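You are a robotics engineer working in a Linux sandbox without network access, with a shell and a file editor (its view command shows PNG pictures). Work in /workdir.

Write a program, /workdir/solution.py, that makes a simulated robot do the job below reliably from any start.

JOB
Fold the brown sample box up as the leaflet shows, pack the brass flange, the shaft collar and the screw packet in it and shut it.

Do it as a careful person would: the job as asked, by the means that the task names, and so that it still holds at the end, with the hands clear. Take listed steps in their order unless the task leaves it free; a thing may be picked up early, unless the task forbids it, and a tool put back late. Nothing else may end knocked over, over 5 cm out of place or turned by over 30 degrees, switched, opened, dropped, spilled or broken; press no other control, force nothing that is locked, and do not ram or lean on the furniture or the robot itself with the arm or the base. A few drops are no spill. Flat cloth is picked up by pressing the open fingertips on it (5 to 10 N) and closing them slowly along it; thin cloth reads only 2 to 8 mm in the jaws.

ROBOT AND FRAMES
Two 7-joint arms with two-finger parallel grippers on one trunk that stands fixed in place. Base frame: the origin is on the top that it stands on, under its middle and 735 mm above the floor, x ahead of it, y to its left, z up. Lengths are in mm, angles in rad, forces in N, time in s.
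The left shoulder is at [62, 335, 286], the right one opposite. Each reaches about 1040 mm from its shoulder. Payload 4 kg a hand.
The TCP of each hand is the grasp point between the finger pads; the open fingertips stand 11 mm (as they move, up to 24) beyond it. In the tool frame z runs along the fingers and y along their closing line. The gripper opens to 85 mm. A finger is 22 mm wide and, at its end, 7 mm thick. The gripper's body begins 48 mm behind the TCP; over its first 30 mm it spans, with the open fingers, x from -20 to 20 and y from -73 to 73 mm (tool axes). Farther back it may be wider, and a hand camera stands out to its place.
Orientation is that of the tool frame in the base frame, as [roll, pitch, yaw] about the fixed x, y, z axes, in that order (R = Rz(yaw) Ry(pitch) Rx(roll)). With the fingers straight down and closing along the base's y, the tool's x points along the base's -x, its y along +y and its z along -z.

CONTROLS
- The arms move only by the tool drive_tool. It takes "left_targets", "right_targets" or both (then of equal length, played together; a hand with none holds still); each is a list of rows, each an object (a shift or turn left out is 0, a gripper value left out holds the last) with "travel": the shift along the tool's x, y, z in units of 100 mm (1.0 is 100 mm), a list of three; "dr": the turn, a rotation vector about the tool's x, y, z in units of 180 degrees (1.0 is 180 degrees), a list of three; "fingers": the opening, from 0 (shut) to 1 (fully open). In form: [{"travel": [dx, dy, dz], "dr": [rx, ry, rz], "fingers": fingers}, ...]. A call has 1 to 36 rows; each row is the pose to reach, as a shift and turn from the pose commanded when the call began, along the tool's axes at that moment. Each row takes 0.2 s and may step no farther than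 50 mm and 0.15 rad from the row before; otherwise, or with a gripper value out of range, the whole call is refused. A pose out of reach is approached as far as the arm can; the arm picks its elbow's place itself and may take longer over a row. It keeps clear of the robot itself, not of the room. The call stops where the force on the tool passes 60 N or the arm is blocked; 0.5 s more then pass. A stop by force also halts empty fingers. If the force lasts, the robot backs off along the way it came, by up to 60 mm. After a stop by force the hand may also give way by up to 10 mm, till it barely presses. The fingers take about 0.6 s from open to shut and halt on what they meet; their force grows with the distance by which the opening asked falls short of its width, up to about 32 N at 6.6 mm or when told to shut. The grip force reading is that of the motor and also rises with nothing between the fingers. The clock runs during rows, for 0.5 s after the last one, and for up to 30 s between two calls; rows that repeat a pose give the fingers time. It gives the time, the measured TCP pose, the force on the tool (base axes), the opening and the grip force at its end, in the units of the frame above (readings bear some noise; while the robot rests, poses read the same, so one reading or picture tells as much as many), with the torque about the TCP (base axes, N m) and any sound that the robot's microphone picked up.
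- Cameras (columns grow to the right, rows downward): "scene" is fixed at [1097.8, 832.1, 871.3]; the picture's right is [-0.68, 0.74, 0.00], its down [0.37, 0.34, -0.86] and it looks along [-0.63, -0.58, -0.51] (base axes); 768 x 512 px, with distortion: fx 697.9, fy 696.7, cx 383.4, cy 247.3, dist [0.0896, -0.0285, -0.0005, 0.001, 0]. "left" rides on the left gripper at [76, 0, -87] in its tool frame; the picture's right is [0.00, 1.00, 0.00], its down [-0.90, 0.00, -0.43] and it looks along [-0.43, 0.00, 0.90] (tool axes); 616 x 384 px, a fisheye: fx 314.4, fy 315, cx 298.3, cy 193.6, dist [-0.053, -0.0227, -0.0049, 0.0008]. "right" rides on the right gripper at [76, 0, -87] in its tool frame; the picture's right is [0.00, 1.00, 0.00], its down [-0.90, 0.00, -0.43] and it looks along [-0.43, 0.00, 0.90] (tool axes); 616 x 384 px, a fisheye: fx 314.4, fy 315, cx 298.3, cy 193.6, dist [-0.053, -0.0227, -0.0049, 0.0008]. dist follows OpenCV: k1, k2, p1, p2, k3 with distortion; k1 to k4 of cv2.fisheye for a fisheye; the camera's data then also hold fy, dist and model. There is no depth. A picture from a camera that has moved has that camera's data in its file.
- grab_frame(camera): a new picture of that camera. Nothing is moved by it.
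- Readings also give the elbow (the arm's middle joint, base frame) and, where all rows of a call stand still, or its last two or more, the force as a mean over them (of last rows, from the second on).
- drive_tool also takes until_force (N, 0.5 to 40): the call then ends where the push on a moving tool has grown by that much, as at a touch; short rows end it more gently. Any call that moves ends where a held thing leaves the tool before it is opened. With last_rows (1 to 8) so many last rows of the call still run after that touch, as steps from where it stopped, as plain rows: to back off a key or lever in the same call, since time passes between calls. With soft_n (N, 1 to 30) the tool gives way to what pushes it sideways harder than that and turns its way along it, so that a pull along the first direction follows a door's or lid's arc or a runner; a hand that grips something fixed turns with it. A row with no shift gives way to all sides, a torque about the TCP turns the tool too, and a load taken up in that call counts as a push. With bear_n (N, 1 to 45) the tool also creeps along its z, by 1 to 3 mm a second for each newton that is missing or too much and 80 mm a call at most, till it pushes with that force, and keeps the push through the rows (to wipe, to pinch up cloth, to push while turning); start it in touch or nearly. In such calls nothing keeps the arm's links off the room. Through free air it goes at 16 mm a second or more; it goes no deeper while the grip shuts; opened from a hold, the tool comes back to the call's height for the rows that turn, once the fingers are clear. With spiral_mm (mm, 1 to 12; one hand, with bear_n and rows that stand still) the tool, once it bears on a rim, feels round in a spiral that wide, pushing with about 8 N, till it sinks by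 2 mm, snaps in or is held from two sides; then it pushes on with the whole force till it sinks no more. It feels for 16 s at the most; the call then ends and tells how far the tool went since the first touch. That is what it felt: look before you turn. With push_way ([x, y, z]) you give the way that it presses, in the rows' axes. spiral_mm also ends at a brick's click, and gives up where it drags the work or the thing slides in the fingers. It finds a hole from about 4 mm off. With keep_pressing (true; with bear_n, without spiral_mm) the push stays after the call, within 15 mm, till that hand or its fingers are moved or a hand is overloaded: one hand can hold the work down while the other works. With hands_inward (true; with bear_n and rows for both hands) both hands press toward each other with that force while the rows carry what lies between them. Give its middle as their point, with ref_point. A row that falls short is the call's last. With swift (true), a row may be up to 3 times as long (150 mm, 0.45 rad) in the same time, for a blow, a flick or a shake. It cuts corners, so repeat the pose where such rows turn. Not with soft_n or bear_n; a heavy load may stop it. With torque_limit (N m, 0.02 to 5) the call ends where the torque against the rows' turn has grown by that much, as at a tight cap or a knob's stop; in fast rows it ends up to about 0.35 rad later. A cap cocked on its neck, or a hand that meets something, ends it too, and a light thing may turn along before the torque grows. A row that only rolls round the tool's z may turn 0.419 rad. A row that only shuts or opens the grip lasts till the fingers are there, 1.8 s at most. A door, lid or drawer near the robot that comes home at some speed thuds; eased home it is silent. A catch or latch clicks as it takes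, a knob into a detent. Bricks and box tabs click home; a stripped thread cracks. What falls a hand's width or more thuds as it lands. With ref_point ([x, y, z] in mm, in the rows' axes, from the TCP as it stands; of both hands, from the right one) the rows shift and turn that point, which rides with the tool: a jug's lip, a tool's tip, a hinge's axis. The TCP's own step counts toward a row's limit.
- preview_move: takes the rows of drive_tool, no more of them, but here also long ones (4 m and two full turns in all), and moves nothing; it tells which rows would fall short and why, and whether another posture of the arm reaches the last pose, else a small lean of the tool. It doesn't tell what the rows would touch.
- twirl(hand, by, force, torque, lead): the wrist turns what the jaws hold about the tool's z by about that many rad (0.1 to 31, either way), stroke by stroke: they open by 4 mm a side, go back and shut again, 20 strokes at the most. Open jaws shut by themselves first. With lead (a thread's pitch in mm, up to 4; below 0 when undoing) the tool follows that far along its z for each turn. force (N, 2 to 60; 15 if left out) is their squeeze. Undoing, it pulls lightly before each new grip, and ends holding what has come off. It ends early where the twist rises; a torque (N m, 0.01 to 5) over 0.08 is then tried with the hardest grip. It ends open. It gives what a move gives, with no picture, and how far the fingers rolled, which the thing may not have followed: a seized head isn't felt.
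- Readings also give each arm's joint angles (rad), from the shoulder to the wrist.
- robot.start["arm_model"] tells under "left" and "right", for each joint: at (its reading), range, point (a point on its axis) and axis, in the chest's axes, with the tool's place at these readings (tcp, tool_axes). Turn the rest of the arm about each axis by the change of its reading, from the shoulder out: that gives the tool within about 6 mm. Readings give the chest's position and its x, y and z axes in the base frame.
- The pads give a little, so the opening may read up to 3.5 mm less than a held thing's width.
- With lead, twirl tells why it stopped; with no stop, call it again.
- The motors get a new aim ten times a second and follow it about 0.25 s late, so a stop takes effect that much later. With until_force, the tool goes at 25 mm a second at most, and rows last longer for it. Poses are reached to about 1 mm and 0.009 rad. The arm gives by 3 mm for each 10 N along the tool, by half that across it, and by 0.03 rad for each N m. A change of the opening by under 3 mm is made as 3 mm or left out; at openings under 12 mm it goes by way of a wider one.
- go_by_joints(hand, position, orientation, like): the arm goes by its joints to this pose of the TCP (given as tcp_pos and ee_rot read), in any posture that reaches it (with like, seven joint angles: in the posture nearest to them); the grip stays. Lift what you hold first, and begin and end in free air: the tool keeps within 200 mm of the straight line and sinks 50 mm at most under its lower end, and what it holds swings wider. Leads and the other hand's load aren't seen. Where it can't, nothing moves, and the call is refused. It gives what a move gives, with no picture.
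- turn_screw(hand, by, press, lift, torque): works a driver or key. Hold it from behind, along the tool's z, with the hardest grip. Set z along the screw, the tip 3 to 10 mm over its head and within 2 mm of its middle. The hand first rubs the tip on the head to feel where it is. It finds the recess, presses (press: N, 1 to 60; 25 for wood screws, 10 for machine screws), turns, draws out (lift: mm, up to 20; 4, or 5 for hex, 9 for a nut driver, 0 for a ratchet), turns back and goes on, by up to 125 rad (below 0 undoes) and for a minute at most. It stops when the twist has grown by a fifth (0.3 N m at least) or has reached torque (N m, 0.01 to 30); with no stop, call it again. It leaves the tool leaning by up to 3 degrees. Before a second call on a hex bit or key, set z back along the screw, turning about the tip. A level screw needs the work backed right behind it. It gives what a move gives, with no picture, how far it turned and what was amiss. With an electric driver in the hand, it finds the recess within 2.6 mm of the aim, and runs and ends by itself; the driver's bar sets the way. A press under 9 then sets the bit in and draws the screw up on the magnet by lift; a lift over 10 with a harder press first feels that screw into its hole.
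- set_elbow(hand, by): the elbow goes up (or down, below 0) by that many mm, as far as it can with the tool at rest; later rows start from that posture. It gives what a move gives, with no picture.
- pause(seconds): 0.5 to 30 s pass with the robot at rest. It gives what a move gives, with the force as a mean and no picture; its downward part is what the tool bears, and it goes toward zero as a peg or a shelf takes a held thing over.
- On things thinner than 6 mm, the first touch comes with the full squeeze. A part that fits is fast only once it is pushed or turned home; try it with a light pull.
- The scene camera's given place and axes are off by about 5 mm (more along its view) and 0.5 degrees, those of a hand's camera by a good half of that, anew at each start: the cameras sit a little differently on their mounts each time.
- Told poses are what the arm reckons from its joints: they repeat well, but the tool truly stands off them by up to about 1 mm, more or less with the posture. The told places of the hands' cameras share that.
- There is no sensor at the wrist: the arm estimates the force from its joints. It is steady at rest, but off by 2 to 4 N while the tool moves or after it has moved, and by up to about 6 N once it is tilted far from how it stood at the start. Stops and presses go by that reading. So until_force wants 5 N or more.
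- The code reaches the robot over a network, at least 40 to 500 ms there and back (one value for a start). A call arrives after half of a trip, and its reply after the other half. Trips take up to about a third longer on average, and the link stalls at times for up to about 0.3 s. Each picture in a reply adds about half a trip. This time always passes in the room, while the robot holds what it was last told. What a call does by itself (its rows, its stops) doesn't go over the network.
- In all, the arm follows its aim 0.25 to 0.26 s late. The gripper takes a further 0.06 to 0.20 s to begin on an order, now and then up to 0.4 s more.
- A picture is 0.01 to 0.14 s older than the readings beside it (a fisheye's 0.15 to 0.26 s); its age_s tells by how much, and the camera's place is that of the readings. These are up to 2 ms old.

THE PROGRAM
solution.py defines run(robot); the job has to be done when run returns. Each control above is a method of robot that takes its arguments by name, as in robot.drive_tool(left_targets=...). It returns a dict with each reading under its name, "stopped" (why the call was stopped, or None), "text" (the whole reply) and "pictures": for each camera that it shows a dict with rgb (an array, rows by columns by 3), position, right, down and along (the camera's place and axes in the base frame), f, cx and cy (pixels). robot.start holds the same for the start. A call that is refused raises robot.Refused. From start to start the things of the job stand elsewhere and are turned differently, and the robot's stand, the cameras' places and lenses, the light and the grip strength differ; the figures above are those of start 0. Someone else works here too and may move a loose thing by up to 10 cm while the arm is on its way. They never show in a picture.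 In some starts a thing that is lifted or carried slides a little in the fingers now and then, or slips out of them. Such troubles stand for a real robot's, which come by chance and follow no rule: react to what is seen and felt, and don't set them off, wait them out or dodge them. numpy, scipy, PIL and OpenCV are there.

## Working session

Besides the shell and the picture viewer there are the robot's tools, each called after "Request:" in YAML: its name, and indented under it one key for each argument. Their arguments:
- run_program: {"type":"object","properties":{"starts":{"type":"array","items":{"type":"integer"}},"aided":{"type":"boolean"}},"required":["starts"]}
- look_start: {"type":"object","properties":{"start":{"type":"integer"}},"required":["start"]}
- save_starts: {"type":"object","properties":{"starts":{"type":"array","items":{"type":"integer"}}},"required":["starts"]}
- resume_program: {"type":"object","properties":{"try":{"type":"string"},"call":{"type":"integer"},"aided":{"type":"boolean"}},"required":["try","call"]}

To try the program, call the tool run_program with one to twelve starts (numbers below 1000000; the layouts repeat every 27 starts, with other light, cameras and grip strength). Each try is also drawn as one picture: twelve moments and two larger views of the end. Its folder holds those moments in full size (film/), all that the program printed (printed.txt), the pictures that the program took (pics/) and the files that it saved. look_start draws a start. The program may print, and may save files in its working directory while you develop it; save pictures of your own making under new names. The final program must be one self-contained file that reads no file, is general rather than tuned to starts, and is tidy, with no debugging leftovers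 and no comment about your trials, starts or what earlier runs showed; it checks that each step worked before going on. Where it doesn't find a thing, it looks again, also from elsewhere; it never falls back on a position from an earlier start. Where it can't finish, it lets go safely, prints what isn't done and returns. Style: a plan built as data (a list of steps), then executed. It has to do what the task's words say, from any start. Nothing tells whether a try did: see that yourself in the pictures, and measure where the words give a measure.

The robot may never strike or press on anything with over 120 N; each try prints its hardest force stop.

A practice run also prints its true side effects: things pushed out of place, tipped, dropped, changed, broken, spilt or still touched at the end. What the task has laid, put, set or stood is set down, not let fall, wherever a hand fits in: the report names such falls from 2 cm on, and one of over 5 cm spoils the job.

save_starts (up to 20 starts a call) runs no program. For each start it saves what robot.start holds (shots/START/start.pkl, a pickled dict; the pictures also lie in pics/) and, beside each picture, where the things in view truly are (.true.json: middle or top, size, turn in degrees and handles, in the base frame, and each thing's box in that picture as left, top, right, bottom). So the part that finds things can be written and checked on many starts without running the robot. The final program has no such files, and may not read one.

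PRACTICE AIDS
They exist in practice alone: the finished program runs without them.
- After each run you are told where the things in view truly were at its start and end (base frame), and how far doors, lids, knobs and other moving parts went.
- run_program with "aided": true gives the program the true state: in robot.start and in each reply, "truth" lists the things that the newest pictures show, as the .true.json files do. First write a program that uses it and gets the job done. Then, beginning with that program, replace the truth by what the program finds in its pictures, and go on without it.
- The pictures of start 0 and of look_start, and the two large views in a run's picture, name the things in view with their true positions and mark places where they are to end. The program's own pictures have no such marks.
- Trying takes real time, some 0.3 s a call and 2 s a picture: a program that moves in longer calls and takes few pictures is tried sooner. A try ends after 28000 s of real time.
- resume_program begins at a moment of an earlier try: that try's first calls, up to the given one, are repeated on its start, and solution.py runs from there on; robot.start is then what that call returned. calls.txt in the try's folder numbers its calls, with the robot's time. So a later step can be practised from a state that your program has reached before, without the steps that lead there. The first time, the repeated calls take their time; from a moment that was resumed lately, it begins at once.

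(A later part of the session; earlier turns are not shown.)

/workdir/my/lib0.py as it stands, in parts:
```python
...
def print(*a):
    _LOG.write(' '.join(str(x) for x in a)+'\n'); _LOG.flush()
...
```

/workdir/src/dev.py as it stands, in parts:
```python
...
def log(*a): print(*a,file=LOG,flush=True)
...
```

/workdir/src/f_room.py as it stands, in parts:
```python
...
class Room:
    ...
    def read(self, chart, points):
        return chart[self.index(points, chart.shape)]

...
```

Request:
run_program:
  starts: [96,81,83,88,87,97,82,84,85,86,89,90]
  aided: true

```text
start 96: the program ran to its end; ended at 1380 s after 657 calls; force stops 0; side effects: none; picture: runs/082_start96/film.png
truly, at the start (base frame, mm): brown sample box middle [180.0, 85.0, 2.0], turned -64.0 degrees; brass flange middle [43.0, 232.0, 9.0], turned 139.0 degrees; brown sample box inside top [182.0, 86.0, 3.0], turned -64.0 degrees; shaft collar middle [143.0, 271.0, 9.0], turned -152.0 degrees; screw packet middle [43.0, -165.0, 9.0], turned 161.0 degrees; brown sample box right lid wing middle [368.0, 79.0, 2.0], turned to 0.0 degrees (shut 90.0, open 0.0); brown sample box right back ear middle [299.0, 33.0, 2.0], turned to 0.0 degrees (shut 90.0, open 0.0); brown sample box lid middle [327.0, 157.0, 2.0], turned to -0.0 degrees (shut 90.0, open 0.0); brown sample box back wall middle [256.0, 122.0, 2.0], turned to -0.0 degrees (shut 90.0, open 0.0); brown sample box right side middle [224.0, -4.0, 2.0], turned to -0.0 degrees (shut 90.0, open 0.0); brown sample box lid flap middle [393.0, 190.0, 2.0], turned to 0.0 degrees (shut 90.0, open 0.0); brown sample box left lid wing middle [290.0, 238.0, 2.0], turned to 0.0 degrees (shut 90.0, open 0.0);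 brown sample box right front ear middle [146.0, -42.0, 2.0], turned to -0.0 degrees (shut 90.0, open 0.0); brown sample box left back ear middle [212.0, 211.0, 2.0], turned to 0.0 degrees (shut 90.0, open 0.0); brown sample box front wall middle [105.0, 48.0, 2.0], turned to -0.0 degrees (shut 90.0, open 0.0); brown sample box left side middle [136.0, 174.0, 2.0], turned to -0.0 degrees (shut 90.0, open 0.0)
truly, at the end (base frame, mm): brown sample box middle [140.0, 102.0, 2.0], turned -74.0 degrees; brown sample box inside top [142.0, 103.0, 3.0], turned -74.0 degrees; leaflet middle [390.0, -322.0, 133.0], turned -89.0 degrees
truly, parts that move: brown sample box right lid wing turns from 90 (shut) to 0 (open) degrees: 0 at the start, -1.4 to 167.6 on the way, 89.9 at the end; brown sample box right back ear turns from 90 (shut) to 0 (open) degrees: 0 at the start, -38.7 to 167.5 on the way, 89.4 at the end; brown sample box lid turns from 90 (shut) to 0 (open) degrees: -0 at the start, -0.9 to 95.6 on the way, 92.9 at the end; brown sample box back wall turns from 90 (shut) to 0 (open) degrees: -0 at the start, -0.2 to 87.7 on the way, 87.2 at the end; brown sample box right side turns from 90 (shut) to 0 (open) degrees: -0 at the start, -0 to 149 on the way, 89.9 at the end; brown sample box lid flap turns from 90 (shut) to 0 (open) degrees: 0 at the start, 0 to 135.7 on the way, 86.6 at the end; brown sample box left lid wing turns from 90 (shut) to 0 (open) degrees: 0 at the start, 0 to 165.2 on the way, 89.2 at the end; brown sample box right front ear turns from 90 (shut) to 0 (open) degrees: -0 at the start, -38.8 to 166.3 on the way, 89.6 at the end
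Trying to fold the right side: the brass flange is not rightly in the fingers.
Trying to fold the right side: the right hand was stopped: stopped in row 3 (left hand): the arm was blocked (arm near the other arm); the commanded pose is now the measured one.
Trying to fold the right side: the left hand was stopped: stopped in row 2 (left hand): the arm was blocked (arm near the other arm); the commanded pose is now the measured one.
Trying to fold the right side: the right side stands at 8 degrees only.
Trying to pack the brass flange: the box has been moved.
Trying to pack the brass flange: the box has been moved.
Trying to pack the brass flange: the right hand was stopped: stopped in row 7 (right hand): the arm was blocked (hand on something outside); the commanded pose is now the measured one.
Trying to pack the brass flange: the right hand was stopped: stopped in row 1 (right hand): the held thing left the tool; the commanded pose is now the measured one.
The box is folded, packed and shut.

start 81: the program ran to its end; ended at 1035 s after 482 calls; force stops 0; side effects: none; picture: runs/082_start81/film.png
truly, at the start (base frame, mm): brown sample box middle [169.0, -12.0, 2.0], turned 122.0 degrees; brass flange middle [93.0, -225.0, 9.0], turned 13.0 degrees; brown sample box inside top [168.0, -13.0, 3.0], turned 122.0 degrees; shaft collar middle [222.0, -222.0, 9.0], turned 97.0 degrees; screw packet middle [59.0, 241.0, 9.0], turned -3.0 degrees; brown sample box left front ear middle [295.0, -51.0, 2.0], turned to -0.0 degrees (shut 90.0, open 0.0); brown sample box left side middle [222.0, -97.0, 2.0], turned to -0.0 degrees (shut 90.0, open 0.0); brown sample box inner wall middle [284.0, 59.0, 2.0], turned to -0.0 degrees (shut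 90.0, open 0.0); brown sample box wall top middle [263.0, 46.0, 2.0], turned to -0.0 degrees (shut 90.0, open 0.0); brown sample box left back ear middle [150.0, -141.0, 2.0], turned to 0.0 degrees (shut 90.0, open 0.0); brown sample box front wall middle [241.0, 32.0, 2.0], turned to -0.0 degrees (shut 90.0, open 0.0)
truly, at the end (base frame, mm): brown sample box middle [139.0, 224.0, 2.0], turned 27.0 degrees; brass flange middle [94.0, 212.0, 12.0], turned 0.0 degrees; brown sample box inside top [139.0, 226.0, 3.0], turned 27.0 degrees; shaft collar middle [218.0, 120.0, 9.0], turned -102.0 degrees; brown sample box right side middle [207.0, 259.0, 24.0], turned to 91.5 degrees (shut 90.0, open 0.0); brown sample box wall top middle [166.0, 172.0, 46.0], turned to 93.2 degrees (shut 90.0, open 0.0); brown sample box front wall middle [168.0, 169.0, 24.0], turned to 89.4 degrees (shut 90.0, open 0.0); brown sample box inner wall middle [164.0, 175.0, 24.0], turned to 85.9 degrees (shut 90.0, open 0.0); brown sample box right back ear middle [157.0, 300.0, 23.0], turned to 87.0 degrees (shut 90.0, open 0.0); brown sample box left side middle [72.0, 189.0, 24.0], turned to 90.9 degrees (shut 90.0, open 0.0); brown sample box back wall middle [101.0, 299.0, 2.0], turned to 0.0 degrees (shut 90.0, open 0.0); brown sample box left back ear middle [67.0, 254.0, 24.0], turned to 87.8 degrees (shut 90.0, open 0.0); brown sample box right lid wing middle [142.0, 412.0, 2.0], turned to 0.1 degrees (shut 90.0, open 0.0); brown sample box lid middle [65.0, 369.0, 2.0], turned to -0.0 degrees (shut 90.0, open 0.0); brown sample box left lid wing middle [-15.0, 331.0, 2.0], turned to 0.2 degrees (shut 90.0, open 0.0); brown sample box lid flap middle [31.0, 435.0, 2.0], turned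 to 0.0 degrees (shut 90.0, open 0.0)
truly, parts that move: brown sample box left front ear turns from 90 (shut) to 0 (open) degrees: -0 at the start, -62.9 to 164 on the way, 89.6 at the end; brown sample box left side turns from 90 (shut) to 0 (open) degrees: -0 at the start, -0 to 155.7 on the way, 90.9 at the end; brown sample box inner wall turns from 90 (shut) to 0 (open) degrees: -0 at the start, -0.4 to 132.4 on the way, 85.9 at the end; brown sample box wall top turns from 90 (shut) to 0 (open) degrees: -0 at the start, -0 to 95.8 on the way, 93.2 at the end; brown sample box left back ear turns from 90 (shut) to 0 (open) degrees: 0 at the start, -62.8 to 166.2 on the way, 87.8 at the end; brown sample box front wall turns from 90 (shut) to 0 (open) degrees: -0 at the start, -0.1 to 90.7 on the way, 89.4 at the end; brown sample box right front ear turns from 90 (shut) to 0 (open) degrees: -0 at the start, -59.8 to 166.2 on the way, 89.6 at the end; brown sample box right side turns from 90 (shut) to 0 (open) degrees: -0 at the start, -0 to 154.8 on the way, 91.5 at the end
Trying to fold the right side: the right hand was stopped: stopped in row 5 (right hand): the held thing left the tool; the commanded pose is now the measured one.
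Trying to pack the shaft collar: the box has been moved.
Trying to pack the shaft collar: the box is not to be seen.
Trying to pack the shaft collar: the box is not to be seen.
Trying to pack the shaft collar: the box is not to be seen.
Trying to pack the shaft collar: the box is not to be seen.
Trying to pack the shaft collar: the box is not to be seen.
Not done: pack the shaft collar; pack the screw packet; fold the right lid wing; fold the left lid wing; fold the lid flap; fold the lid's crease; fold the lid; take the hands away

start 83: the program ran to its end; ended at 1048 s after 462 calls; force stops 0; side effects: none; picture: runs/082_start83/film.png
truly, at the start (base frame, mm): brown sample box middle [140.0, 100.0, 2.0], turned -108.0 degrees; brass flange middle [140.0, 266.0, 9.0], turned -169.0 degrees; brown sample box inside top [141.0, 99.0, 3.0], turned -108.0 degrees; shaft collar middle [258.0, 243.0, 9.0], turned 76.0 degrees; screw packet middle [27.0, -156.0, 9.0], turned 79.0 degrees; brown sample box lid flap middle [366.0, 26.0, 2.0], turned to 0.0 degrees (shut 90.0, open 0.0); brown sample box lid middle [295.0, 49.0, 2.0], turned to -0.0 degrees (shut 90.0, open 0.0); brown sample box left lid wing middle [325.0, 133.0, 2.0], turned to 0.0 degrees (shut 90.0, open 0.0); brown sample box right lid wing middle [270.0, -36.0, 2.0], turned to 0.0 degrees (shut 90.0, open 0.0); brown sample box back wall middle [220.0, 74.0, 2.0], turned to -0.0 degrees (shut 90.0, open 0.0); brown sample box left back ear middle [250.0, 168.0, 2.0], turned to 0.0 degrees (shut 90.0, open 0.0); brown sample box right back ear middle [189.0, -20.0, 2.0], turned to 0.0 degrees (shut 90.0, open 0.0); brown sample box left side middle [170.0, 194.0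, 2.0], turned to -0.0 degrees (shut 90.0, open 0.0); brown sample box right side middle [109.0, 6.0, 2.0], turned to -0.0 degrees (shut 90.0, open 0.0); brown sample box front wall middle [60.0, 126.0, 2.0], turned to -0.0 degrees (shut 90.0, open 0.0); brown sample box left front ear middle [88.0, 221.0, 2.0], turned to -0.0 degrees (shut 90.0, open 0.0)
truly, at the end (base frame, mm): brown sample box inside top [122.0, 100.0, 3.0], turned -118.0 degrees; leaflet middle [364.0, -336.0, 133.0], turned -98.0 degrees
truly, parts that move: brown sample box lid flap turns from 90 (shut) to 0 (open) degrees: 0 at the start, 0 to 137 on the way, 87.1 at the end; brown sample box lid turns from 90 (shut) to 0 (open) degrees: -0 at the start, -0.2 to 92.4 on the way, 92.4 at the end; brown sample box left lid wing turns from 90 (shut) to 0 (open) degrees: 0 at the start, 0 to 169.3 on the way, 91.3 at the end; brown sample box right lid wing turns from 90 (shut) to 0 (open) degrees: 0 at the start, 0 to 162.5 on the way, 88.1 at the end; brown sample box back wall turns from 90 (shut) to 0 (open) degrees: -0 at the start, -0.2 to 90.5 on the way, 87.9 at the end; brown sample box left back ear turns from 90 (shut) to 0 (open) degrees: 0 at the start, -61.8 to 164.9 on the way, 89.4 at the end; brown sample box right back ear turns from 90 (shut) to 0 (open) degrees: 0 at the start, -60.9 to 165.9 on the way, 87.2 at the end; brown sample box left side turns from 90 (shut) to 0 (open) degrees: -0 at the start, -0 to 155.4 on the way, 89.8 at the end
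Trying to fold the left side: the right side stands at 7 degrees only.
Trying to fold the right lid wing: the right lid wing stands at 0 degrees only.
The box is folded, packed and shut.

start 88: the program ran to its end; ended at 1021 s after 451 calls; force stops 0; side effects: none; picture: runs/082_start88/film.png
truly, at the start (base frame, mm): brown sample box middle [147.0, 6.0, 2.0], turned 65.0 degrees; brass flange middle [101.0, -209.0, 9.0], turned 139.0 degrees; brown sample box inside top [145.0, 7.0, 3.0], turned 65.0 degrees; shaft collar middle [205.0, -166.0, 9.0], turned 90.0 degrees; screw packet middle [182.0, 304.0, 9.0], turned -94.0 degrees; brown sample box right front ear middle [268.0, 59.0, 2.0], turned to -0.0 degrees (shut 90.0, open 0.0); brown sample box right side middle [189.0, 96.0, 2.0], turned to -0.0 degrees (shut 90.0, open 0.0); brown sample box inner wall middle [269.0, -52.0, 2.0], turned to -0.0 degrees (shut 90.0, open 0.0); brown sample box wall top middle [246.0, -41.0, 2.0], turned to -0.0 degrees (shut 90.0, open 0.0); brown sample box front wall middle [223.0, -30.0, 2.0], turned to -0.0 degrees (shut 90.0, open 0.0); brown sample box left front ear middle [183.0, -120.0, 2.0], turned to -0.0 degrees (shut 90.0, open 0.0); brown sample box right back ear middle [113.0, 132.0, 2.0], turned to 0.0 degrees (shut 90.0, open 0.0)
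truly, at the end (base frame, mm): brown sample box middle [119.0, -101.0, 2.0], turned -63.0 degrees; brown sample box inside top [121.0, -100.0, 3.0], turned -63.0 degrees
truly, parts that move: brown sample box right front ear turns from 90 (shut) to 0 (open) degrees: -0 at the start, -63.3 to 165 on the way, 89.6 at the end; brown sample box right side turns from 90 (shut) to 0 (open) degrees: -0 at the start, -0 to 155.9 on the way, 90.4 at the end; brown sample box inner wall turns from 90 (shut) to 0 (open) degrees: -0 at the start, -1.8 to 128.5 on the way, 86.1 at the end; brown sample box wall top turns from 90 (shut) to 0 (open) degrees: -0 at the start, -0 to 95.8 on the way, 92.9 at the end; brown sample box front wall turns from 90 (shut) to 0 (open) degrees: -0 at the start, -0 to 90.7 on the way, 89.4 at the end; brown sample box left front ear turns from 90 (shut) to 0 (open) degrees: -0 at the start, -61 to 164 on the way, 89.6 at the end; brown sample box right back ear turns from 90 (shut) to 0 (open) degrees: 0 at the start, -63.3 to 168.2 on the way, 89.4 at the end; brown sample box back wall turns from 90 (shut) to 0 (open) degrees: -0 at the start, -1.2 to 90.5 on the way, 87.1 at the end
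Trying to fold the right lid wing: the right lid wing stands at 10 degrees only.
The box is folded, packed and shut.

start 87: the program ran to its end; ended at 983 s after 438 calls; force stops 0; side effects: none; picture: runs/082_start87/film.png
truly, at the start (base frame, mm): brown sample box middle [181.0, 64.0, 2.0], turned 82.0 degrees; brass flange middle [194.0, -85.0, 9.0], turned -107.0 degrees; brown sample box inside top [179.0, 64.0, 3.0], turned 82.0 degrees; shaft collar middle [86.0, -210.0, 9.0], turned 151.0 degrees; screw packet middle [244.0, 263.0, 9.0], turned -117.0 degrees; brown sample box right front ear middle [280.0, 150.0, 2.0], turned to -0.0 degrees (shut 90.0, open 0.0); brown sample box inner wall middle [315.0, 45.0, 2.0], turned to 0.0 degrees (shut 90.0, open 0.0); brown sample box wall top middle [290.0, 49.0, 2.0], turned to -0.0 degrees (shut 90.0, open 0.0); brown sample box front wall middle [264.0, 52.0, 2.0], turned to -0.0 degrees (shut 90.0, open 0.0); brown sample box left front ear middle [253.0, -46.0, 2.0], turned to -0.0 degrees (shut 90.0, open 0.0); brown sample box right side middle [194.0, 162.0, 2.0], turned to -0.0 degrees (shut 90.0, open 0.0); brown sample box right back ear middle [112.0, 173.0, 2.0], turned to 0.0 degrees (shut 90.0, open 0.0); brown sample box left side middle [167.0, -34.0, 2.0], turned to -0.0 degrees (shut 90.0, open 0.0)
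truly, at the end (base frame, mm): brown sample box middle [240.0, -162.0, 2.0], turned 3.0 degrees; brown sample box inside top [240.0, -160.0, 3.0], turned 3.0 degrees; brown sample box wall top middle [243.0, -220.0, 46.0], turned to 93.3 degrees (shut 90.0, open 0.0); brown sample box front wall middle [243.0, -223.0, 24.0], turned to 89.4 degrees (shut 90.0, open 0.0); brown sample box lid flap middle [243.0, -212.0, 31.0], turned to 87.5 degrees (shut 90.0, open 0.0); brown sample box inner wall middle [243.0, -216.0, 24.0], turned to 85.8 degrees (shut 90.0, open 0.0)
truly, parts that move: brown sample box right front ear turns from 90 (shut) to 0 (open) degrees: -0 at the start, -57 to 167.4 on the way, 89.6 at the end; brown sample box inner wall turns from 90 (shut) to 0 (open) degrees: 0 at the start, -4.6 to 108.9 on the way, 85.8 at the end; brown sample box wall top turns from 90 (shut) to 0 (open) degrees: -0 at the start, -0 to 97.9 on the way, 93.3 at the end; brown sample box front wall turns from 90 (shut) to 0 (open) degrees: -0 at the start, -0 to 90.6 on the way, 89.4 at the end; brown sample box left front ear turns from 90 (shut) to 0 (open) degrees: -0 at the start, -45.4 to 165 on the way, 89.6 at the end; brown sample box right side turns from 90 (shut) to 0 (open) degrees: -0 at the start, -0 to 153.9 on the way, 90.1 at the end; brown sample box right back ear turns from 90 (shut) to 0 (open) degrees: 0 at the start, -56.9 to 169.5 on the way, 90.2 at the end; brown sample box left side turns from 90 (shut) to 0 (open) degrees: -0 at the start, -0 to 150.7 on the way, 89.9 at the end
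Trying to fold the left side: the left side stands at 9 degrees only.
Trying to fold the right lid wing: the right lid wing stands at 24 degrees only.
The box is folded, packed and shut.

start 97: the program ran to its end; ended at 1059 s after 447 calls; force stops 0; side effects: none; picture: runs/082_start97/film.png
truly, at the start (base frame, mm): brown sample box middle [149.0, 122.0, 2.0], turned 91.0 degrees; brass flange middle [89.0, -27.0, 9.0], turned -172.0 degrees; brown sample box inside top [147.0, 122.0, 3.0], turned 91.0 degrees; shaft collar middle [17.0, -191.0, 9.0], turned -44.0 degrees; screw packet middle [171.0, 336.0, 9.0], turned 13.0 degrees; brown sample box inner wall middle [284.0, 124.0, 2.0], turned to -0.0 degrees (shut 90.0, open 0.0); brown sample box wall top middle [259.0, 124.0, 2.0], turned to -0.0 degrees (shut 90.0, open 0.0); brown sample box left front ear middle [237.0, 24.0, 2.0], turned to -0.0 degrees (shut 90.0, open 0.0); brown sample box front wall middle [233.0, 123.0, 2.0], turned to -0.0 degrees (shut 90.0, open 0.0); brown sample box right front ear middle [234.0, 222.0, 2.0], turned to -0.0 degrees (shut 90.0, open 0.0); brown sample box left side middle [150.0, 23.0, 2.0], turned to -0.0 degrees (shut 90.0, open 0.0); brown sample box right side middle [147.0, 221.0, 2.0], turned to -0.0 degrees (shut 90.0, open 0.0); brown sample box left back ear middle [66.0, 22.0, 2.0], turned to 0.0 degrees (shut 90.0, open 0.0); brown sample box back wall middle [64.0, 121.0, 2.0], turned to -0.0 degrees (shut 90.0, open 0.0); brown sample box right back ear middle [64.0, 220.0, 2.0], turned to 0.0 degrees (shut 90.0, open 0.0)
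truly, at the end (base frame, mm): brown sample box middle [119.0, -100.0, 2.0], turned -63.0 degrees; brown sample box inside top [121.0, -100.0, 3.0], turned -63.0 degrees
truly, parts that move: brown sample box inner wall turns from 90 (shut) to 0 (open) degrees: -0 at the start, -0 to 137 on the way, 86.2 at the end; brown sample box wall top turns from 90 (shut) to 0 (open) degrees: -0 at the start, -0.6 to 95.8 on the way, 92.9 at the end; brown sample box left front ear turns from 90 (shut) to 0 (open) degrees: -0 at the start, -65.6 to 167.6 on the way, 89.6 at the end; brown sample box front wall turns from 90 (shut) to 0 (open) degrees: -0 at the start, -0.1 to 90.8 on the way, 89.4 at the end; brown sample box right front ear turns from 90 (shut) to 0 (open) degrees: -0 at the start, -63.7 to 165.4 on the way, 89.6 at the end; brown sample box left side turns from 90 (shut) to 0 (open) degrees: -0 at the start, -0 to 156.6 on the way, 91.3 at the end; brown sample box right side turns from 90 (shut) to 0 (open) degrees: -0 at the start, -0 to 156 on the way, 89.8 at the end; brown sample box left back ear turns from 90 (shut) to 0 (open) degrees: 0 at the start, -65.6 to 167.4 on the way, 89.4 at the end
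The box is folded, packed and shut.

start 82: the program ran to its end; ended at 1063 s after 511 calls; force stops 0; side effects: none; picture: runs/082_start82/film.png
truly, at the start (base frame, mm): brown sample box middle [155.0, 136.0, 2.0], turned 82.0 degrees; brass flange middle [124.0, -198.0, 9.0], turned 179.0 degrees; brown sample box inside top [153.0, 136.0, 3.0], turned 82.0 degrees; shaft collar middle [256.0, -75.0, 9.0], turned 169.0 degrees; screw packet middle [233.0, 341.0, 9.0], turned -77.0 degrees; brown sample box inner wall middle [289.0, 118.0, 2.0], turned to 0.0 degrees (shut 90.0, open 0.0); brown sample box left front ear middle [228.0, 26.0, 2.0], turned to -0.0 degrees (shut 90.0, open 0.0); brown sample box wall top middle [264.0, 121.0, 2.0], turned to -0.0 degrees (shut 90.0, open 0.0); brown sample box front wall middle [238.0, 125.0, 2.0], turned to -0.0 degrees (shut 90.0, open 0.0); brown sample box left side middle [142.0, 37.0, 2.0], turned to -0.0 degrees (shut 90.0, open 0.0); brown sample box right front ear middle [254.0, 222.0, 2.0], turned to -0.0 degrees (shut 90.0, open 0.0); brown sample box right side middle [168.0, 234.0, 2.0], turned to -0.0 degrees (shut 90.0, open 0.0); brown sample box left back ear middle [59.0, 48.0, 2.0], turned to 0.0 degrees (shut 90.0, open 0.0); brown sample box back wall middle [71.0, 147.0, 2.0], turned to -0.0 degrees (shut 90.0, open 0.0)
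truly, at the end (base frame, mm): 
truly, parts that move: brown sample box inner wall turns from 90 (shut) to 0 (open) degrees: 0 at the start, -2.3 to 110.4 on the way, 85.2 at the end; brown sample box left front ear turns from 90 (shut) to 0 (open) degrees: -0 at the start, -56.7 to 164.8 on the way, 89.6 at the end; brown sample box wall top turns from 90 (shut) to 0 (open) degrees: -0 at the start, -0.3 to 97 on the way, 93.9 at the end; brown sample box front wall turns from 90 (shut) to 0 (open) degrees: -0 at the start, -0.1 to 90.6 on the way, 89.4 at the end; brown sample box left side turns from 90 (shut) to 0 (open) degrees: -0 at the start, -0 to 153.9 on the way, 90.1 at the end; brown sample box right front ear turns from 90 (shut) to 0 (open) degrees: -0 at the start, -58.3 to 167.2 on the way, 89.6 at the end; brown sample box right side turns from 90 (shut) to 0 (open) degrees: -0 at the start, -0 to 154.3 on the way, 90.3 at the end; brown sample box left back ear turns from 90 (shut) to 0 (open) degrees: 0 at the start, -56.7 to 165.3 on the way, 89.4 at the end
Trying to fold the left side: the left side stands at 9 degrees only.
Trying to pack the brass flange: the box has been moved.
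Trying to fold the left lid wing: the left lid wing stands at 20 degrees only.
Trying to fold the lid flap: the lid flap stands at 14 degrees only.
The box is folded, packed and shut.

start 84: the program ran to its end; ended at 1017 s after 423 calls; force stops 0; side effects: none; picture: runs/082_start84/film.png
truly, at the start (base frame, mm): brown sample box middle [227.0, 26.0, 2.0], turned 111.0 degrees; brass flange middle [173.0, -150.0, 9.0], turned -31.0 degrees; brown sample box inside top [225.0, 25.0, 3.0], turned 111.0 degrees; shaft collar middle [159.0, -221.0, 9.0], turned -161.0 degrees; screw packet middle [236.0, 214.0, 9.0], turned -5.0 degrees; brown sample box inner wall middle [354.0, 74.0, 2.0], turned to -0.0 degrees (shut 90.0, open 0.0); brown sample box wall top middle [330.0, 65.0, 2.0], turned to -0.0 degrees (shut 90.0, open 0.0); brown sample box right front ear middle [273.0, 149.0, 2.0], turned to -0.0 degrees (shut 90.0, open 0.0); brown sample box front wall middle [306.0, 56.0, 2.0], turned to -0.0 degrees (shut 90.0, open 0.0); brown sample box left front ear middle [343.0, -36.0, 2.0], turned to -0.0 degrees (shut 90.0, open 0.0); brown sample box left side middle [262.0, -67.0, 2.0], turned to -0.0 degrees (shut 90.0, open 0.0); brown sample box right side middle [192.0, 119.0, 2.0], turned to -0.0 degrees (shut 90.0, open 0.0); brown sample box left back ear middle [184.0, -96.0, 2.0], turned to 0.0 degrees (shut 90.0, open 0.0)
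truly, at the end (base frame, mm): brown sample box wall top middle [243.0, 218.0, 46.0], turned to 93.3 degrees (shut 90.0, open 0.0); brown sample box front wall middle [244.0, 221.0, 24.0], turned to 89.4 degrees (shut 90.0, open 0.0); folded blue t-shirt middle [168.0, 814.0, 29.0], turned 91.0 degrees; brown sample box lid flap middle [243.0, 209.0, 30.0], turned to 87.3 degrees (shut 90.0, open 0.0)
truly, parts that move: brown sample box inner wall turns from 90 (shut) to 0 (open) degrees: -0 at the start, -2 to 110 on the way, 85.8 at the end; brown sample box wall top turns from 90 (shut) to 0 (open) degrees: -0 at the start, -0 to 95.8 on the way, 93.3 at the end; brown sample box right front ear turns from 90 (shut) to 0 (open) degrees: -0 at the start, -39.5 to 167.7 on the way, 89.6 at the end; brown sample box front wall turns from 90 (shut) to 0 (open) degrees: -0 at the start, -0.2 to 90.7 on the way, 89.4 at the end; brown sample box left front ear turns from 90 (shut) to 0 (open) degrees: -0 at the start, -56.6 to 165.3 on the way, 89.6 at the end; brown sample box left side turns from 90 (shut) to 0 (open) degrees: -0 at the start, -0 to 153.8 on the way, 90.4 at the end; brown sample box right side turns from 90 (shut) to 0 (open) degrees: -0 at the start, -0 to 149.2 on the way, 89.8 at the end; brown sample box left back ear turns from 90 (shut) to 0 (open) degrees: 0 at the start, -56.5 to 164.5 on the way, 87.7 at the end
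Trying to pack the brass flange: the brass flange is not rightly in the fingers.
Trying to pack the brass flange: the right hand was stopped: stopped in row 5 (right hand): the held thing left the tool; the commanded pose is now the measured one.
The box is folded, packed and shut.

start 85: the program ran to its end; ended at 858 s after 401 calls; force stops 0; side effects: none; picture: runs/082_start85/film.png
truly, at the start (base frame, mm): brown sample box middle [178.0, 102.0, 2.0], turned 110.0 degrees; brass flange middle [58.0, -161.0, 9.0], turned -27.0 degrees; brown sample box inside top [177.0, 102.0, 3.0], turned 110.0 degrees; shaft collar middle [216.0, -102.0, 9.0], turned 99.0 degrees; screw packet middle [224.0, 360.0, 9.0], turned 56.0 degrees; brown sample box left front ear middle [294.0, 40.0, 2.0], turned to -0.0 degrees (shut 90.0, open 0.0); brown sample box left side middle [213.0, 9.0, 2.0], turned to -0.0 degrees (shut 90.0, open 0.0); brown sample box inner wall middle [306.0, 150.0, 2.0], turned to 0.0 degrees (shut 90.0, open 0.0); brown sample box wall top middle [282.0, 141.0, 2.0], turned to -0.0 degrees (shut 90.0, open 0.0); brown sample box front wall middle [257.0, 132.0, 2.0], turned to -0.0 degrees (shut 90.0, open 0.0); brown sample box left back ear middle [134.0, -19.0, 2.0], turned to 0.0 degrees (shut 90.0, open 0.0); brown sample box right front ear middle [225.0, 225.0, 2.0], turned to -0.0 degrees (shut 90.0, open 0.0); brown sample box back wall middle [99.0, 73.0, 2.0], turned to -0.0 degrees (shut 90.0, open 0.0)
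truly, at the end (base frame, mm): brown sample box middle [240.0, -161.0, 2.0], turned 3.0 degrees; brown sample box inside top [240.0, -159.0, 3.0], turned 3.0 degrees; brown sample box wall top middle [243.0, -219.0, 46.0], turned to 93.3 degrees (shut 90.0, open 0.0); brown sample box front wall middle [243.0, -222.0, 24.0], turned to 89.4 degrees (shut 90.0, open 0.0); brown sample box inner wall middle [243.0, -215.0, 24.0], turned to 85.8 degrees (shut 90.0, open 0.0); brown sample box lid flap middle [243.0, -211.0, 28.0], turned to 86.3 degrees (shut 90.0, open 0.0)
truly, parts that move: brown sample box left front ear turns from 90 (shut) to 0 (open) degrees: -0 at the start, -58.4 to 167.3 on the way, 89.6 at the end; brown sample box left side turns from 90 (shut) to 0 (open) degrees: -0 at the start, -0 to 154.4 on the way, 91.5 at the end; brown sample box inner wall turns from 90 (shut) to 0 (open) degrees: 0 at the start, -1.2 to 110 on the way, 85.8 at the end; brown sample box wall top turns from 90 (shut) to 0 (open) degrees: -0 at the start, -0 to 95.8 on the way, 93.3 at the end; brown sample box front wall turns from 90 (shut) to 0 (open) degrees: -0 at the start, -0.2 to 90.6 on the way, 89.4 at the end; brown sample box left back ear turns from 90 (shut) to 0 (open) degrees: 0 at the start, -58.3 to 166.9 on the way, 89.5 at the end; brown sample box right front ear turns from 90 (shut) to 0 (open) degrees: -0 at the start, -53.2 to 167.5 on the way, 89.6 at the end; brown sample box back wall turns from 90 (shut) to 0 (open) degrees: -0 at the start, -1 to 88.7 on the way, 87.3 at the end
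The box is folded, packed and shut.

start 86: the program ran to its end; ended at 1012 s after 424 calls; force stops 0; side effects: none; picture: runs/082_start86/film.png
truly, at the start (base frame, mm): brown sample box middle [138.0, -71.0, 2.0], turned 105.0 degrees; brass flange middle [256.0, -202.0, 9.0], turned -86.0 degrees; brown sample box inside top [137.0, -72.0, 3.0], turned 105.0 degrees; shaft collar middle [173.0, -244.0, 9.0], turned 64.0 degrees; screw packet middle [225.0, 199.0, 9.0], turned -160.0 degrees; brown sample box inner wall middle [269.0, -36.0, 2.0], turned to 0.0 degrees (shut 90.0, open 0.0); brown sample box wall top middle [245.0, -42.0, 2.0], turned to -0.0 degrees (shut 90.0, open 0.0)
truly, at the end (base frame, mm): brown sample box wall top middle [243.0, 219.0, 46.0], turned to 94.0 degrees (shut 90.0, open 0.0); brown sample box front wall middle [243.0, 222.0, 24.0], turned to 89.4 degrees (shut 90.0, open 0.0); folded blue t-shirt middle [168.0, 814.0, 29.0], turned 91.0 degrees; brown sample box lid flap middle [243.0, 211.0, 27.0], turned to 86.1 degrees (shut 90.0, open 0.0)
truly, parts that move: brown sample box inner wall turns from 90 (shut) to 0 (open) degrees: 0 at the start, -3.1 to 109.4 on the way, 85.1 at the end; brown sample box wall top turns from 90 (shut) to 0 (open) degrees: -0 at the start, -0 to 98.2 on the way, 94 at the end; brown sample box right front ear turns from 90 (shut) to 0 (open) degrees: -0 at the start, -55.3 to 165.8 on the way, 89.6 at the end; brown sample box front wall turns from 90 (shut) to 0 (open) degrees: -0 at the start, -0 to 90.6 on the way, 89.4 at the end; brown sample box right side turns from 90 (shut) to 0 (open) degrees: -0 at the start, -0 to 153.4 on the way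, 91.5 at the end; brown sample box left front ear turns from 90 (shut) to 0 (open) degrees: -0 at the start, -56.9 to 165.5 on the way, 89.6 at the end; brown sample box left side turns from 90 (shut) to 0 (open) degrees: -0 at the start, -0 to 153.9 on the way, 90.3 at the end; brown sample box left back ear turns from 90 (shut) to 0 (open) degrees: 0 at the start, -56.8 to 165.1 on the way, 87.8 at the end
Trying to fold the right side: the shaft collar is not rightly in the fingers.
The box is folded, packed and shut.

start 89: the program ran to its end; ended at 952 s after 435 calls; force stops 0; side effects: none; picture: runs/082_start89/film.png
truly, at the start (base frame, mm): brown sample box middle [204.0, -133.0, 2.0], turned 116.0 degrees; brass flange middle [309.0, -309.0, 9.0], turned 55.0 degrees; brown sample box inside top [203.0, -134.0, 3.0], turned 116.0 degrees; shaft collar middle [211.0, -305.0, 9.0], turned 28.0 degrees; screw packet middle [282.0, 153.0, 9.0], turned -96.0 degrees; brown sample box inner wall middle [327.0, -75.0, 2.0], turned to 0.0 degrees (shut 90.0, open 0.0); brown sample box wall top middle [304.0, -86.0, 2.0], turned to -0.0 degrees (shut 90.0, open 0.0); brown sample box front wall middle [280.0, -97.0, 2.0], turned to -0.0 degrees (shut 90.0, open 0.0); brown sample box left front ear middle [325.0, -185.0, 2.0], turned to -0.0 degrees (shut 90.0, open 0.0); brown sample box right front ear middle [240.0, -7.0, 2.0], turned to -0.0 degrees (shut 90.0, open 0.0); brown sample box left side middle [247.0, -223.0, 2.0], turned to -0.0 degrees (shut 90.0, open 0.0); brown sample box right side middle [162.0, -44.0, 2.0], turned to -0.0 degrees (shut 90.0, open 0.0); brown sample box back wall middle [128.0, -170.0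, 2.0], turned to -0.0 degrees (shut 90.0, open 0.0); brown sample box left back ear middle [172.0, -259.0, 2.0], turned to 0.0 degrees (shut 90.0, open 0.0); brown sample box right back ear middle [86.0, -80.0, 2.0], turned to 0.0 degrees (shut 90.0, open 0.0)
truly, at the end (base frame, mm): folded blue t-shirt middle [218.0, 714.0, 29.0], turned 91.0 degrees; brown sample box wall top middle [262.0, 219.0, 46.0], turned to 93.2 degrees (shut 90.0, open 0.0); brown sample box front wall middle [262.0, 222.0, 24.0], turned to 89.4 degrees (shut 90.0, open 0.0); brown sample box lid flap middle [261.0, 210.0, 28.0], turned to 86.3 degrees (shut 90.0, open 0.0)
truly, parts that move: brown sample box inner wall turns from 90 (shut) to 0 (open) degrees: 0 at the start, -1.7 to 128 on the way, 85.9 at the end; brown sample box wall top turns from 90 (shut) to 0 (open) degrees: -0 at the start, -0 to 95.8 on the way, 93.2 at the end; brown sample box front wall turns from 90 (shut) to 0 (open) degrees: -0 at the start, -0 to 90.7 on the way, 89.4 at the end; brown sample box left front ear turns from 90 (shut) to 0 (open) degrees: -0 at the start, -65.5 to 164.9 on the way, 89.6 at the end; brown sample box right front ear turns from 90 (shut) to 0 (open) degrees: -0 at the start, -47 to 166.7 on the way, 89.6 at the end; brown sample box left side turns from 90 (shut) to 0 (open) degrees: -0 at the start, -0 to 156.6 on the way, 90.1 at the end; brown sample box right side turns from 90 (shut) to 0 (open) degrees: -0 at the start, -0 to 151.1 on the way, 90.3 at the end; brown sample box back wall turns from 90 (shut) to 0 (open) degrees: -0 at the start, -1.6 to 90 on the way, 87.2 at the end
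Trying to pack the brass flange: the brass flange is not rightly in the fingers.
Trying to fold the left lid wing: the left lid wing stands at 0 degrees only.
The box is folded, packed and shut.

start 90: the program ran to its end; ended at 1079 s after 516 calls; force stops 0; side effects: none; picture: runs/082_start90/film.png
truly, at the start (base frame, mm): brown sample box middle [155.0, 114.0, 2.0], turned 99.0 degrees; brass flange middle [104.0, -68.0, 9.0], turned -118.0 degrees; brown sample box inside top [154.0, 113.0, 3.0], turned 99.0 degrees; shaft collar middle [92.0, -152.0, 9.0], turned 25.0 degrees; screw packet middle [243.0, 309.0, 9.0], turned -20.0 degrees; brown sample box left front ear middle [257.0, 30.0, 2.0], turned to -0.0 degrees (shut 90.0, open 0.0); brown sample box inner wall middle [289.0, 136.0, 2.0], turned to -0.0 degrees (shut 90.0, open 0.0); brown sample box wall top middle [264.0, 132.0, 2.0], turned to -0.0 degrees (shut 90.0, open 0.0); brown sample box front wall middle [238.0, 128.0, 2.0], turned to -0.0 degrees (shut 90.0, open 0.0); brown sample box left side middle [172.0, 16.0, 2.0], turned to -0.0 degrees (shut 90.0, open 0.0); brown sample box right front ear middle [225.0, 226.0, 2.0], turned to -0.0 degrees (shut 90.0, open 0.0); brown sample box left back ear middle [89.0, 2.0, 2.0], turned to 0.0 degrees (shut 90.0, open 0.0); brown sample box right side middle [139.0, 212.0, 2.0], turned to -0.0 degrees (shut 90.0, open 0.0); brown sample box back wall middle [72.0, 100.0, 2.0], turned to -0.0 degrees (shut 90.0, open 0.0); brown sample box left lid wing middle [6.0, -1.0, 2.0], turned to 0.0 degrees (shut 90.0, open 0.0)
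truly, at the end (base frame, mm): brown sample box middle [119.0, -99.0, 2.0], turned -63.0 degrees; brown sample box inside top [120.0, -99.0, 3.0], turned -63.0 degrees
truly, parts that move: brown sample box left front ear turns from 90 (shut) to 0 (open) degrees: -0 at the start, -60.9 to 165.8 on the way, 89.6 at the end; brown sample box inner wall turns from 90 (shut) to 0 (open) degrees: -0 at the start, -0 to 133.9 on the way, 86.2 at the end; brown sample box wall top turns from 90 (shut) to 0 (open) degrees: -0 at the start, -1.6 to 95.8 on the way, 92.9 at the end; brown sample box front wall turns from 90 (shut) to 0 (open) degrees: -0 at the start, -0.2 to 90.7 on the way, 89.4 at the end; brown sample box left side turns from 90 (shut) to 0 (open) degrees: -0 at the start, -0 to 155.1 on the way, 91.5 at the end; brown sample box right front ear turns from 90 (shut) to 0 (open) degrees: -0 at the start, -59 to 164.9 on the way, 89.6 at the end; brown sample box left back ear turns from 90 (shut) to 0 (open) degrees: 0 at the start, -60.9 to 165.3 on the way, 89.4 at the end; brown sample box right side turns from 90 (shut) to 0 (open) degrees: -0 at the start, -0 to 154.6 on the way, 89.7 at the end
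Trying to pack the shaft collar: the box has been moved.
Trying to fold the right lid wing: the right lid wing stands at 2 degrees only.
Trying to fold the right lid wing: the right lid wing stands at 4 degrees only.
Trying to fold the lid flap: the lid flap stands at 10 degrees only.
The box is folded, packed and shut.
```

```bash
cd /workdir; cat > my/t35.py <<'E'
import sys,glob,re
# crease folds: hand, way, place error, outcome
for d in sorted(sum([glob.glob(f'/workdir/runs/{a}*') for a in sys.argv[1:]],[])):
    L=open(d+'/log.txt').read()
    out=[]
    for blk in re.split(r'\n(?=\S)',L):
        h=blk.split('\n')[0]
        if not re.search(r'side|wing|flap',h): continue
        m=re.search(r'  way (\d+) (\d+) (\w+) margin (\S+)',blk)
        if not m: continue
        rest=blk[m.end():]
        loc=re.search(r'  loc \d+ v(\d+) \[(.*?)\] err \[(.*?)\]',rest)
        sync=re.findall(r'mine sync \d+ (\w+) \[(.*?)\] (\S+)',rest)
        if 'stands at' in rest: print(d[-7:],h[9:].split('[')[0],'call',m[1],'way',m[2],m[3],m[4],'v'+loc[1],[round(float(x)) for x in loc[2].split()],'err',' '.join(loc[3].split()),'|',re.search(r'stands at (\d+)',rest)[1],[(a[0],' '.join(b.split()),c) for a,b,c in sync][:3])
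E
python my/t35.py 082 077 071
```

```text
start40 left side  call 73 way 4 left 16 v19 [258, 40, 20] err -0.5 -0.7 0.5 | 0 [('l', '-0.4 -0.7 -2.5', '0.1'), ('r', '-0.9 -1.6 -12.6', '0.6'), ('r', '1.2 0.3 0.8', '0.2')]Traceback (most recent call last):
  File "/workdir/my/t35.py", line 14, in <module>
    if 'stands at' in rest: print(d[-7:],h[9:].split('[')[0],'call',m[1],'way',m[2],m[3],m[4],'v'+loc[1],[round(float(x)) for x in loc[2].split()],'err',' '.join(loc[3].split()),'|',re.search(r'stands at (\d+)',rest)[1],[(a[0],' '.join(b.split()),c) for a,b,c in sync][:3])
                                                                                                                                                                                      ~~~~~~~~~~~~~~~~~~~~~~~~~~~~~~~~~~^^^
TypeError: 'NoneType' object is not subscriptable
```

```bash
cd /workdir; cat > my/t35.py <<'E'
import sys,glob,re
n=bad=0
for d in sorted(sum([glob.glob(f'/workdir/runs/{a}*') for a in sys.argv[1:]],[])):
    L=open(d+'/log.txt').read()
    for blk in re.split(r'\n(?=\S)',L):
        h=blk.split('\n')[0]
        if not re.search(r'side|wing|flap',h): continue
        m=re.search(r'  way (\d+) (\d+) (\w+) margin (\S+)',blk)
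        if not m: continue
        rest=blk[m.end():]
        loc=re.search(r'  loc \d+ v(\d+) \[(.*?)\] err \[(.*?)\]',rest)
        sync=re.findall(r'mine sync (\d+) (\w+) \[(.*?)\] (\S+)',rest)
        st=re.search(r'the ([a-z ]+) stands at (\d+)',rest); n+=1
        if st: bad+=1; print(d[-11:],st[1],st[2],'call',m[1],'way',m[2],m[3],m[4],'v'+loc[1],[round(float(x)) for x in loc[2].split()],'err',' '.join(loc[3].split()),'|',' '.join(f"{k}{a[0]}({' '.join(b.split())})" for k,a,b,c in sync if a==m[3]))
print(bad,n)
E
python my/t35.py 082; python my/t35.py 077;python my/t35.py 071
```

```text
082_start82 left side 9 call 102 way 6 right 14 v25 [263, -62, 160] err 1.2 -1.5 0.1 | 103r(0.8 -0.6 -0.3) 106r(-0.5 1.6 0.3) 117r(-0.4 -1.1 0.) 127r(0.3 0.7 -0.7)
082_start82 left lid wing 20 call 366 way 4 left 30 v97 [154, 21, 186] err 0.3 -0.9 0.5 | 367l(1.1 -2.2 0.9) 380l(0.1 1.1 0.7) 386l(-2.4 0.7 -0.3) 388l(1. -0.1 -0.7) 390l(0.3 -1.2 0.5)
082_start82 lid flap 14 call 425 way 4 right 22 v112 [120, 99, -120] err -0.3 -1.4 -0.2 | 426r(0.6 -0.9 1.5) 447r(-1. 0.6 1.1)
082_start83 right side 7 call 104 way 6 left 14 v25 [262, 59, 20] err 0.6 -0.3 0. | 
082_start83 right lid wing 0 call 324 way 5 right 14 v88 [221, 82, 41] err 1.1 1.2 -0. | 326r(2.1 -0.6 -0.3) 343r(0.4 -0.4 1.8) 347r(-0.5 0.2 -1.8)
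082_start87 left side 9 call 93 way 4 left 16 v23 [260, 40, 20] err 0.3 0.7 0.3 | 95l(0.1 -0.2 -1.1) 107l(-0.9 -0.4 0.8) 113l(0.3 1. -0.7) 114l(-0.5 -1.1 -1.5) 116l(-0.3 0.7 0.7)
082_start87 right lid wing 24 call 301 way 4 right 38 v83 [266, 42, 19] err 0.4 -0.7 0. | 304r(-0.6 -1.4 -0.3) 315r(-0.9 0.3 -0.4) 321r(1.4 0.1 0.3)
082_start88 right lid wing 10 call 315 way 4 right 34 v83 [219, 23, 11] err -1.3 -1.7 0.6 | 
082_start89 left lid wing 0 call 316 way 4 left 38 v85 [262, -40, 160] err -1. -0. 0.4 | 317l(1. 0.1 0.) 319l(1. -1.2 -3.6) 331l(0.9 1.6 1.1) 339l(-0.8 0.6 0.5)
082_start90 right lid wing 2 call 335 way 4 right 43 v88 [226, 21, 10] err 1.1 0.7 0.2 | 337r(1.9 0.4 -2.2)
082_start90 right lid wing 4 call 359 way 4 right 42 v95 [226, 20, 10] err 1.1 0.4 0.2 | 360r(0.8 -1.1 1.1) 362r(0.7 1.3 -0.3) 373r(-0. -1.1 -0.1) 377r(-0.2 0.2 -1.) 379r(0.8 0. 1.1) 383r(0.2 0.7 -2.1)
082_start90 lid flap 10 call 434 way 6 left 22 v115 [119, -99, -60] err 0.7 0.9 0.1 | 436l(-1.1 0.9 -0.5) 446l(0.9 -0.9 -0.3) 453l(-1.1 -0.6 -0.3) 456l(1.1 0.3 -0.9)
082_start96 right side 8 call 147 way 4 left 8 v34 [140, 102, -62] err 0.9 -0.8 0.5 | 151l(1.1 1. 0.7) 162l(-0.5 -1.3 -0.1) 170l(0.2 1.3 0.1)
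13 72
077_start56 lid flap 15 call 382 way 3 left 26 v99 [119, 121, -110] err -0.8 0.1 -0.3 | 384l(-1.5 0.1 -0.3) 400l(-1.6 -0. -1.7) 402l(0.8 -0.3 1.9)
077_start70 left lid wing 85 call 341 way 5 right 30 v89 [241, -44, 169] err 0.1 -0.7 0.1 | 358r(0. -1. -0.4) 365r(0.5 0.9 -0.2)
2 40
071_start40 left side 0 call 73 way 4 left 16 v19 [258, 40, 20] err -0.5 -0.7 0.5 | 75l(-0.4 -0.7 -2.5) 93l(0.3 -0.9 -0.7) 96l(-0.3 0.4 0.9) 103l(2. 0.4 1.3)
071_start45 right side 8 call 138 way 6 left 19 v29 [258, 62, 20] err -2.1 0. 0. | 152l(0.3 0.8 0.9) 161l(0.8 -0.2 0.6)
2 28
```

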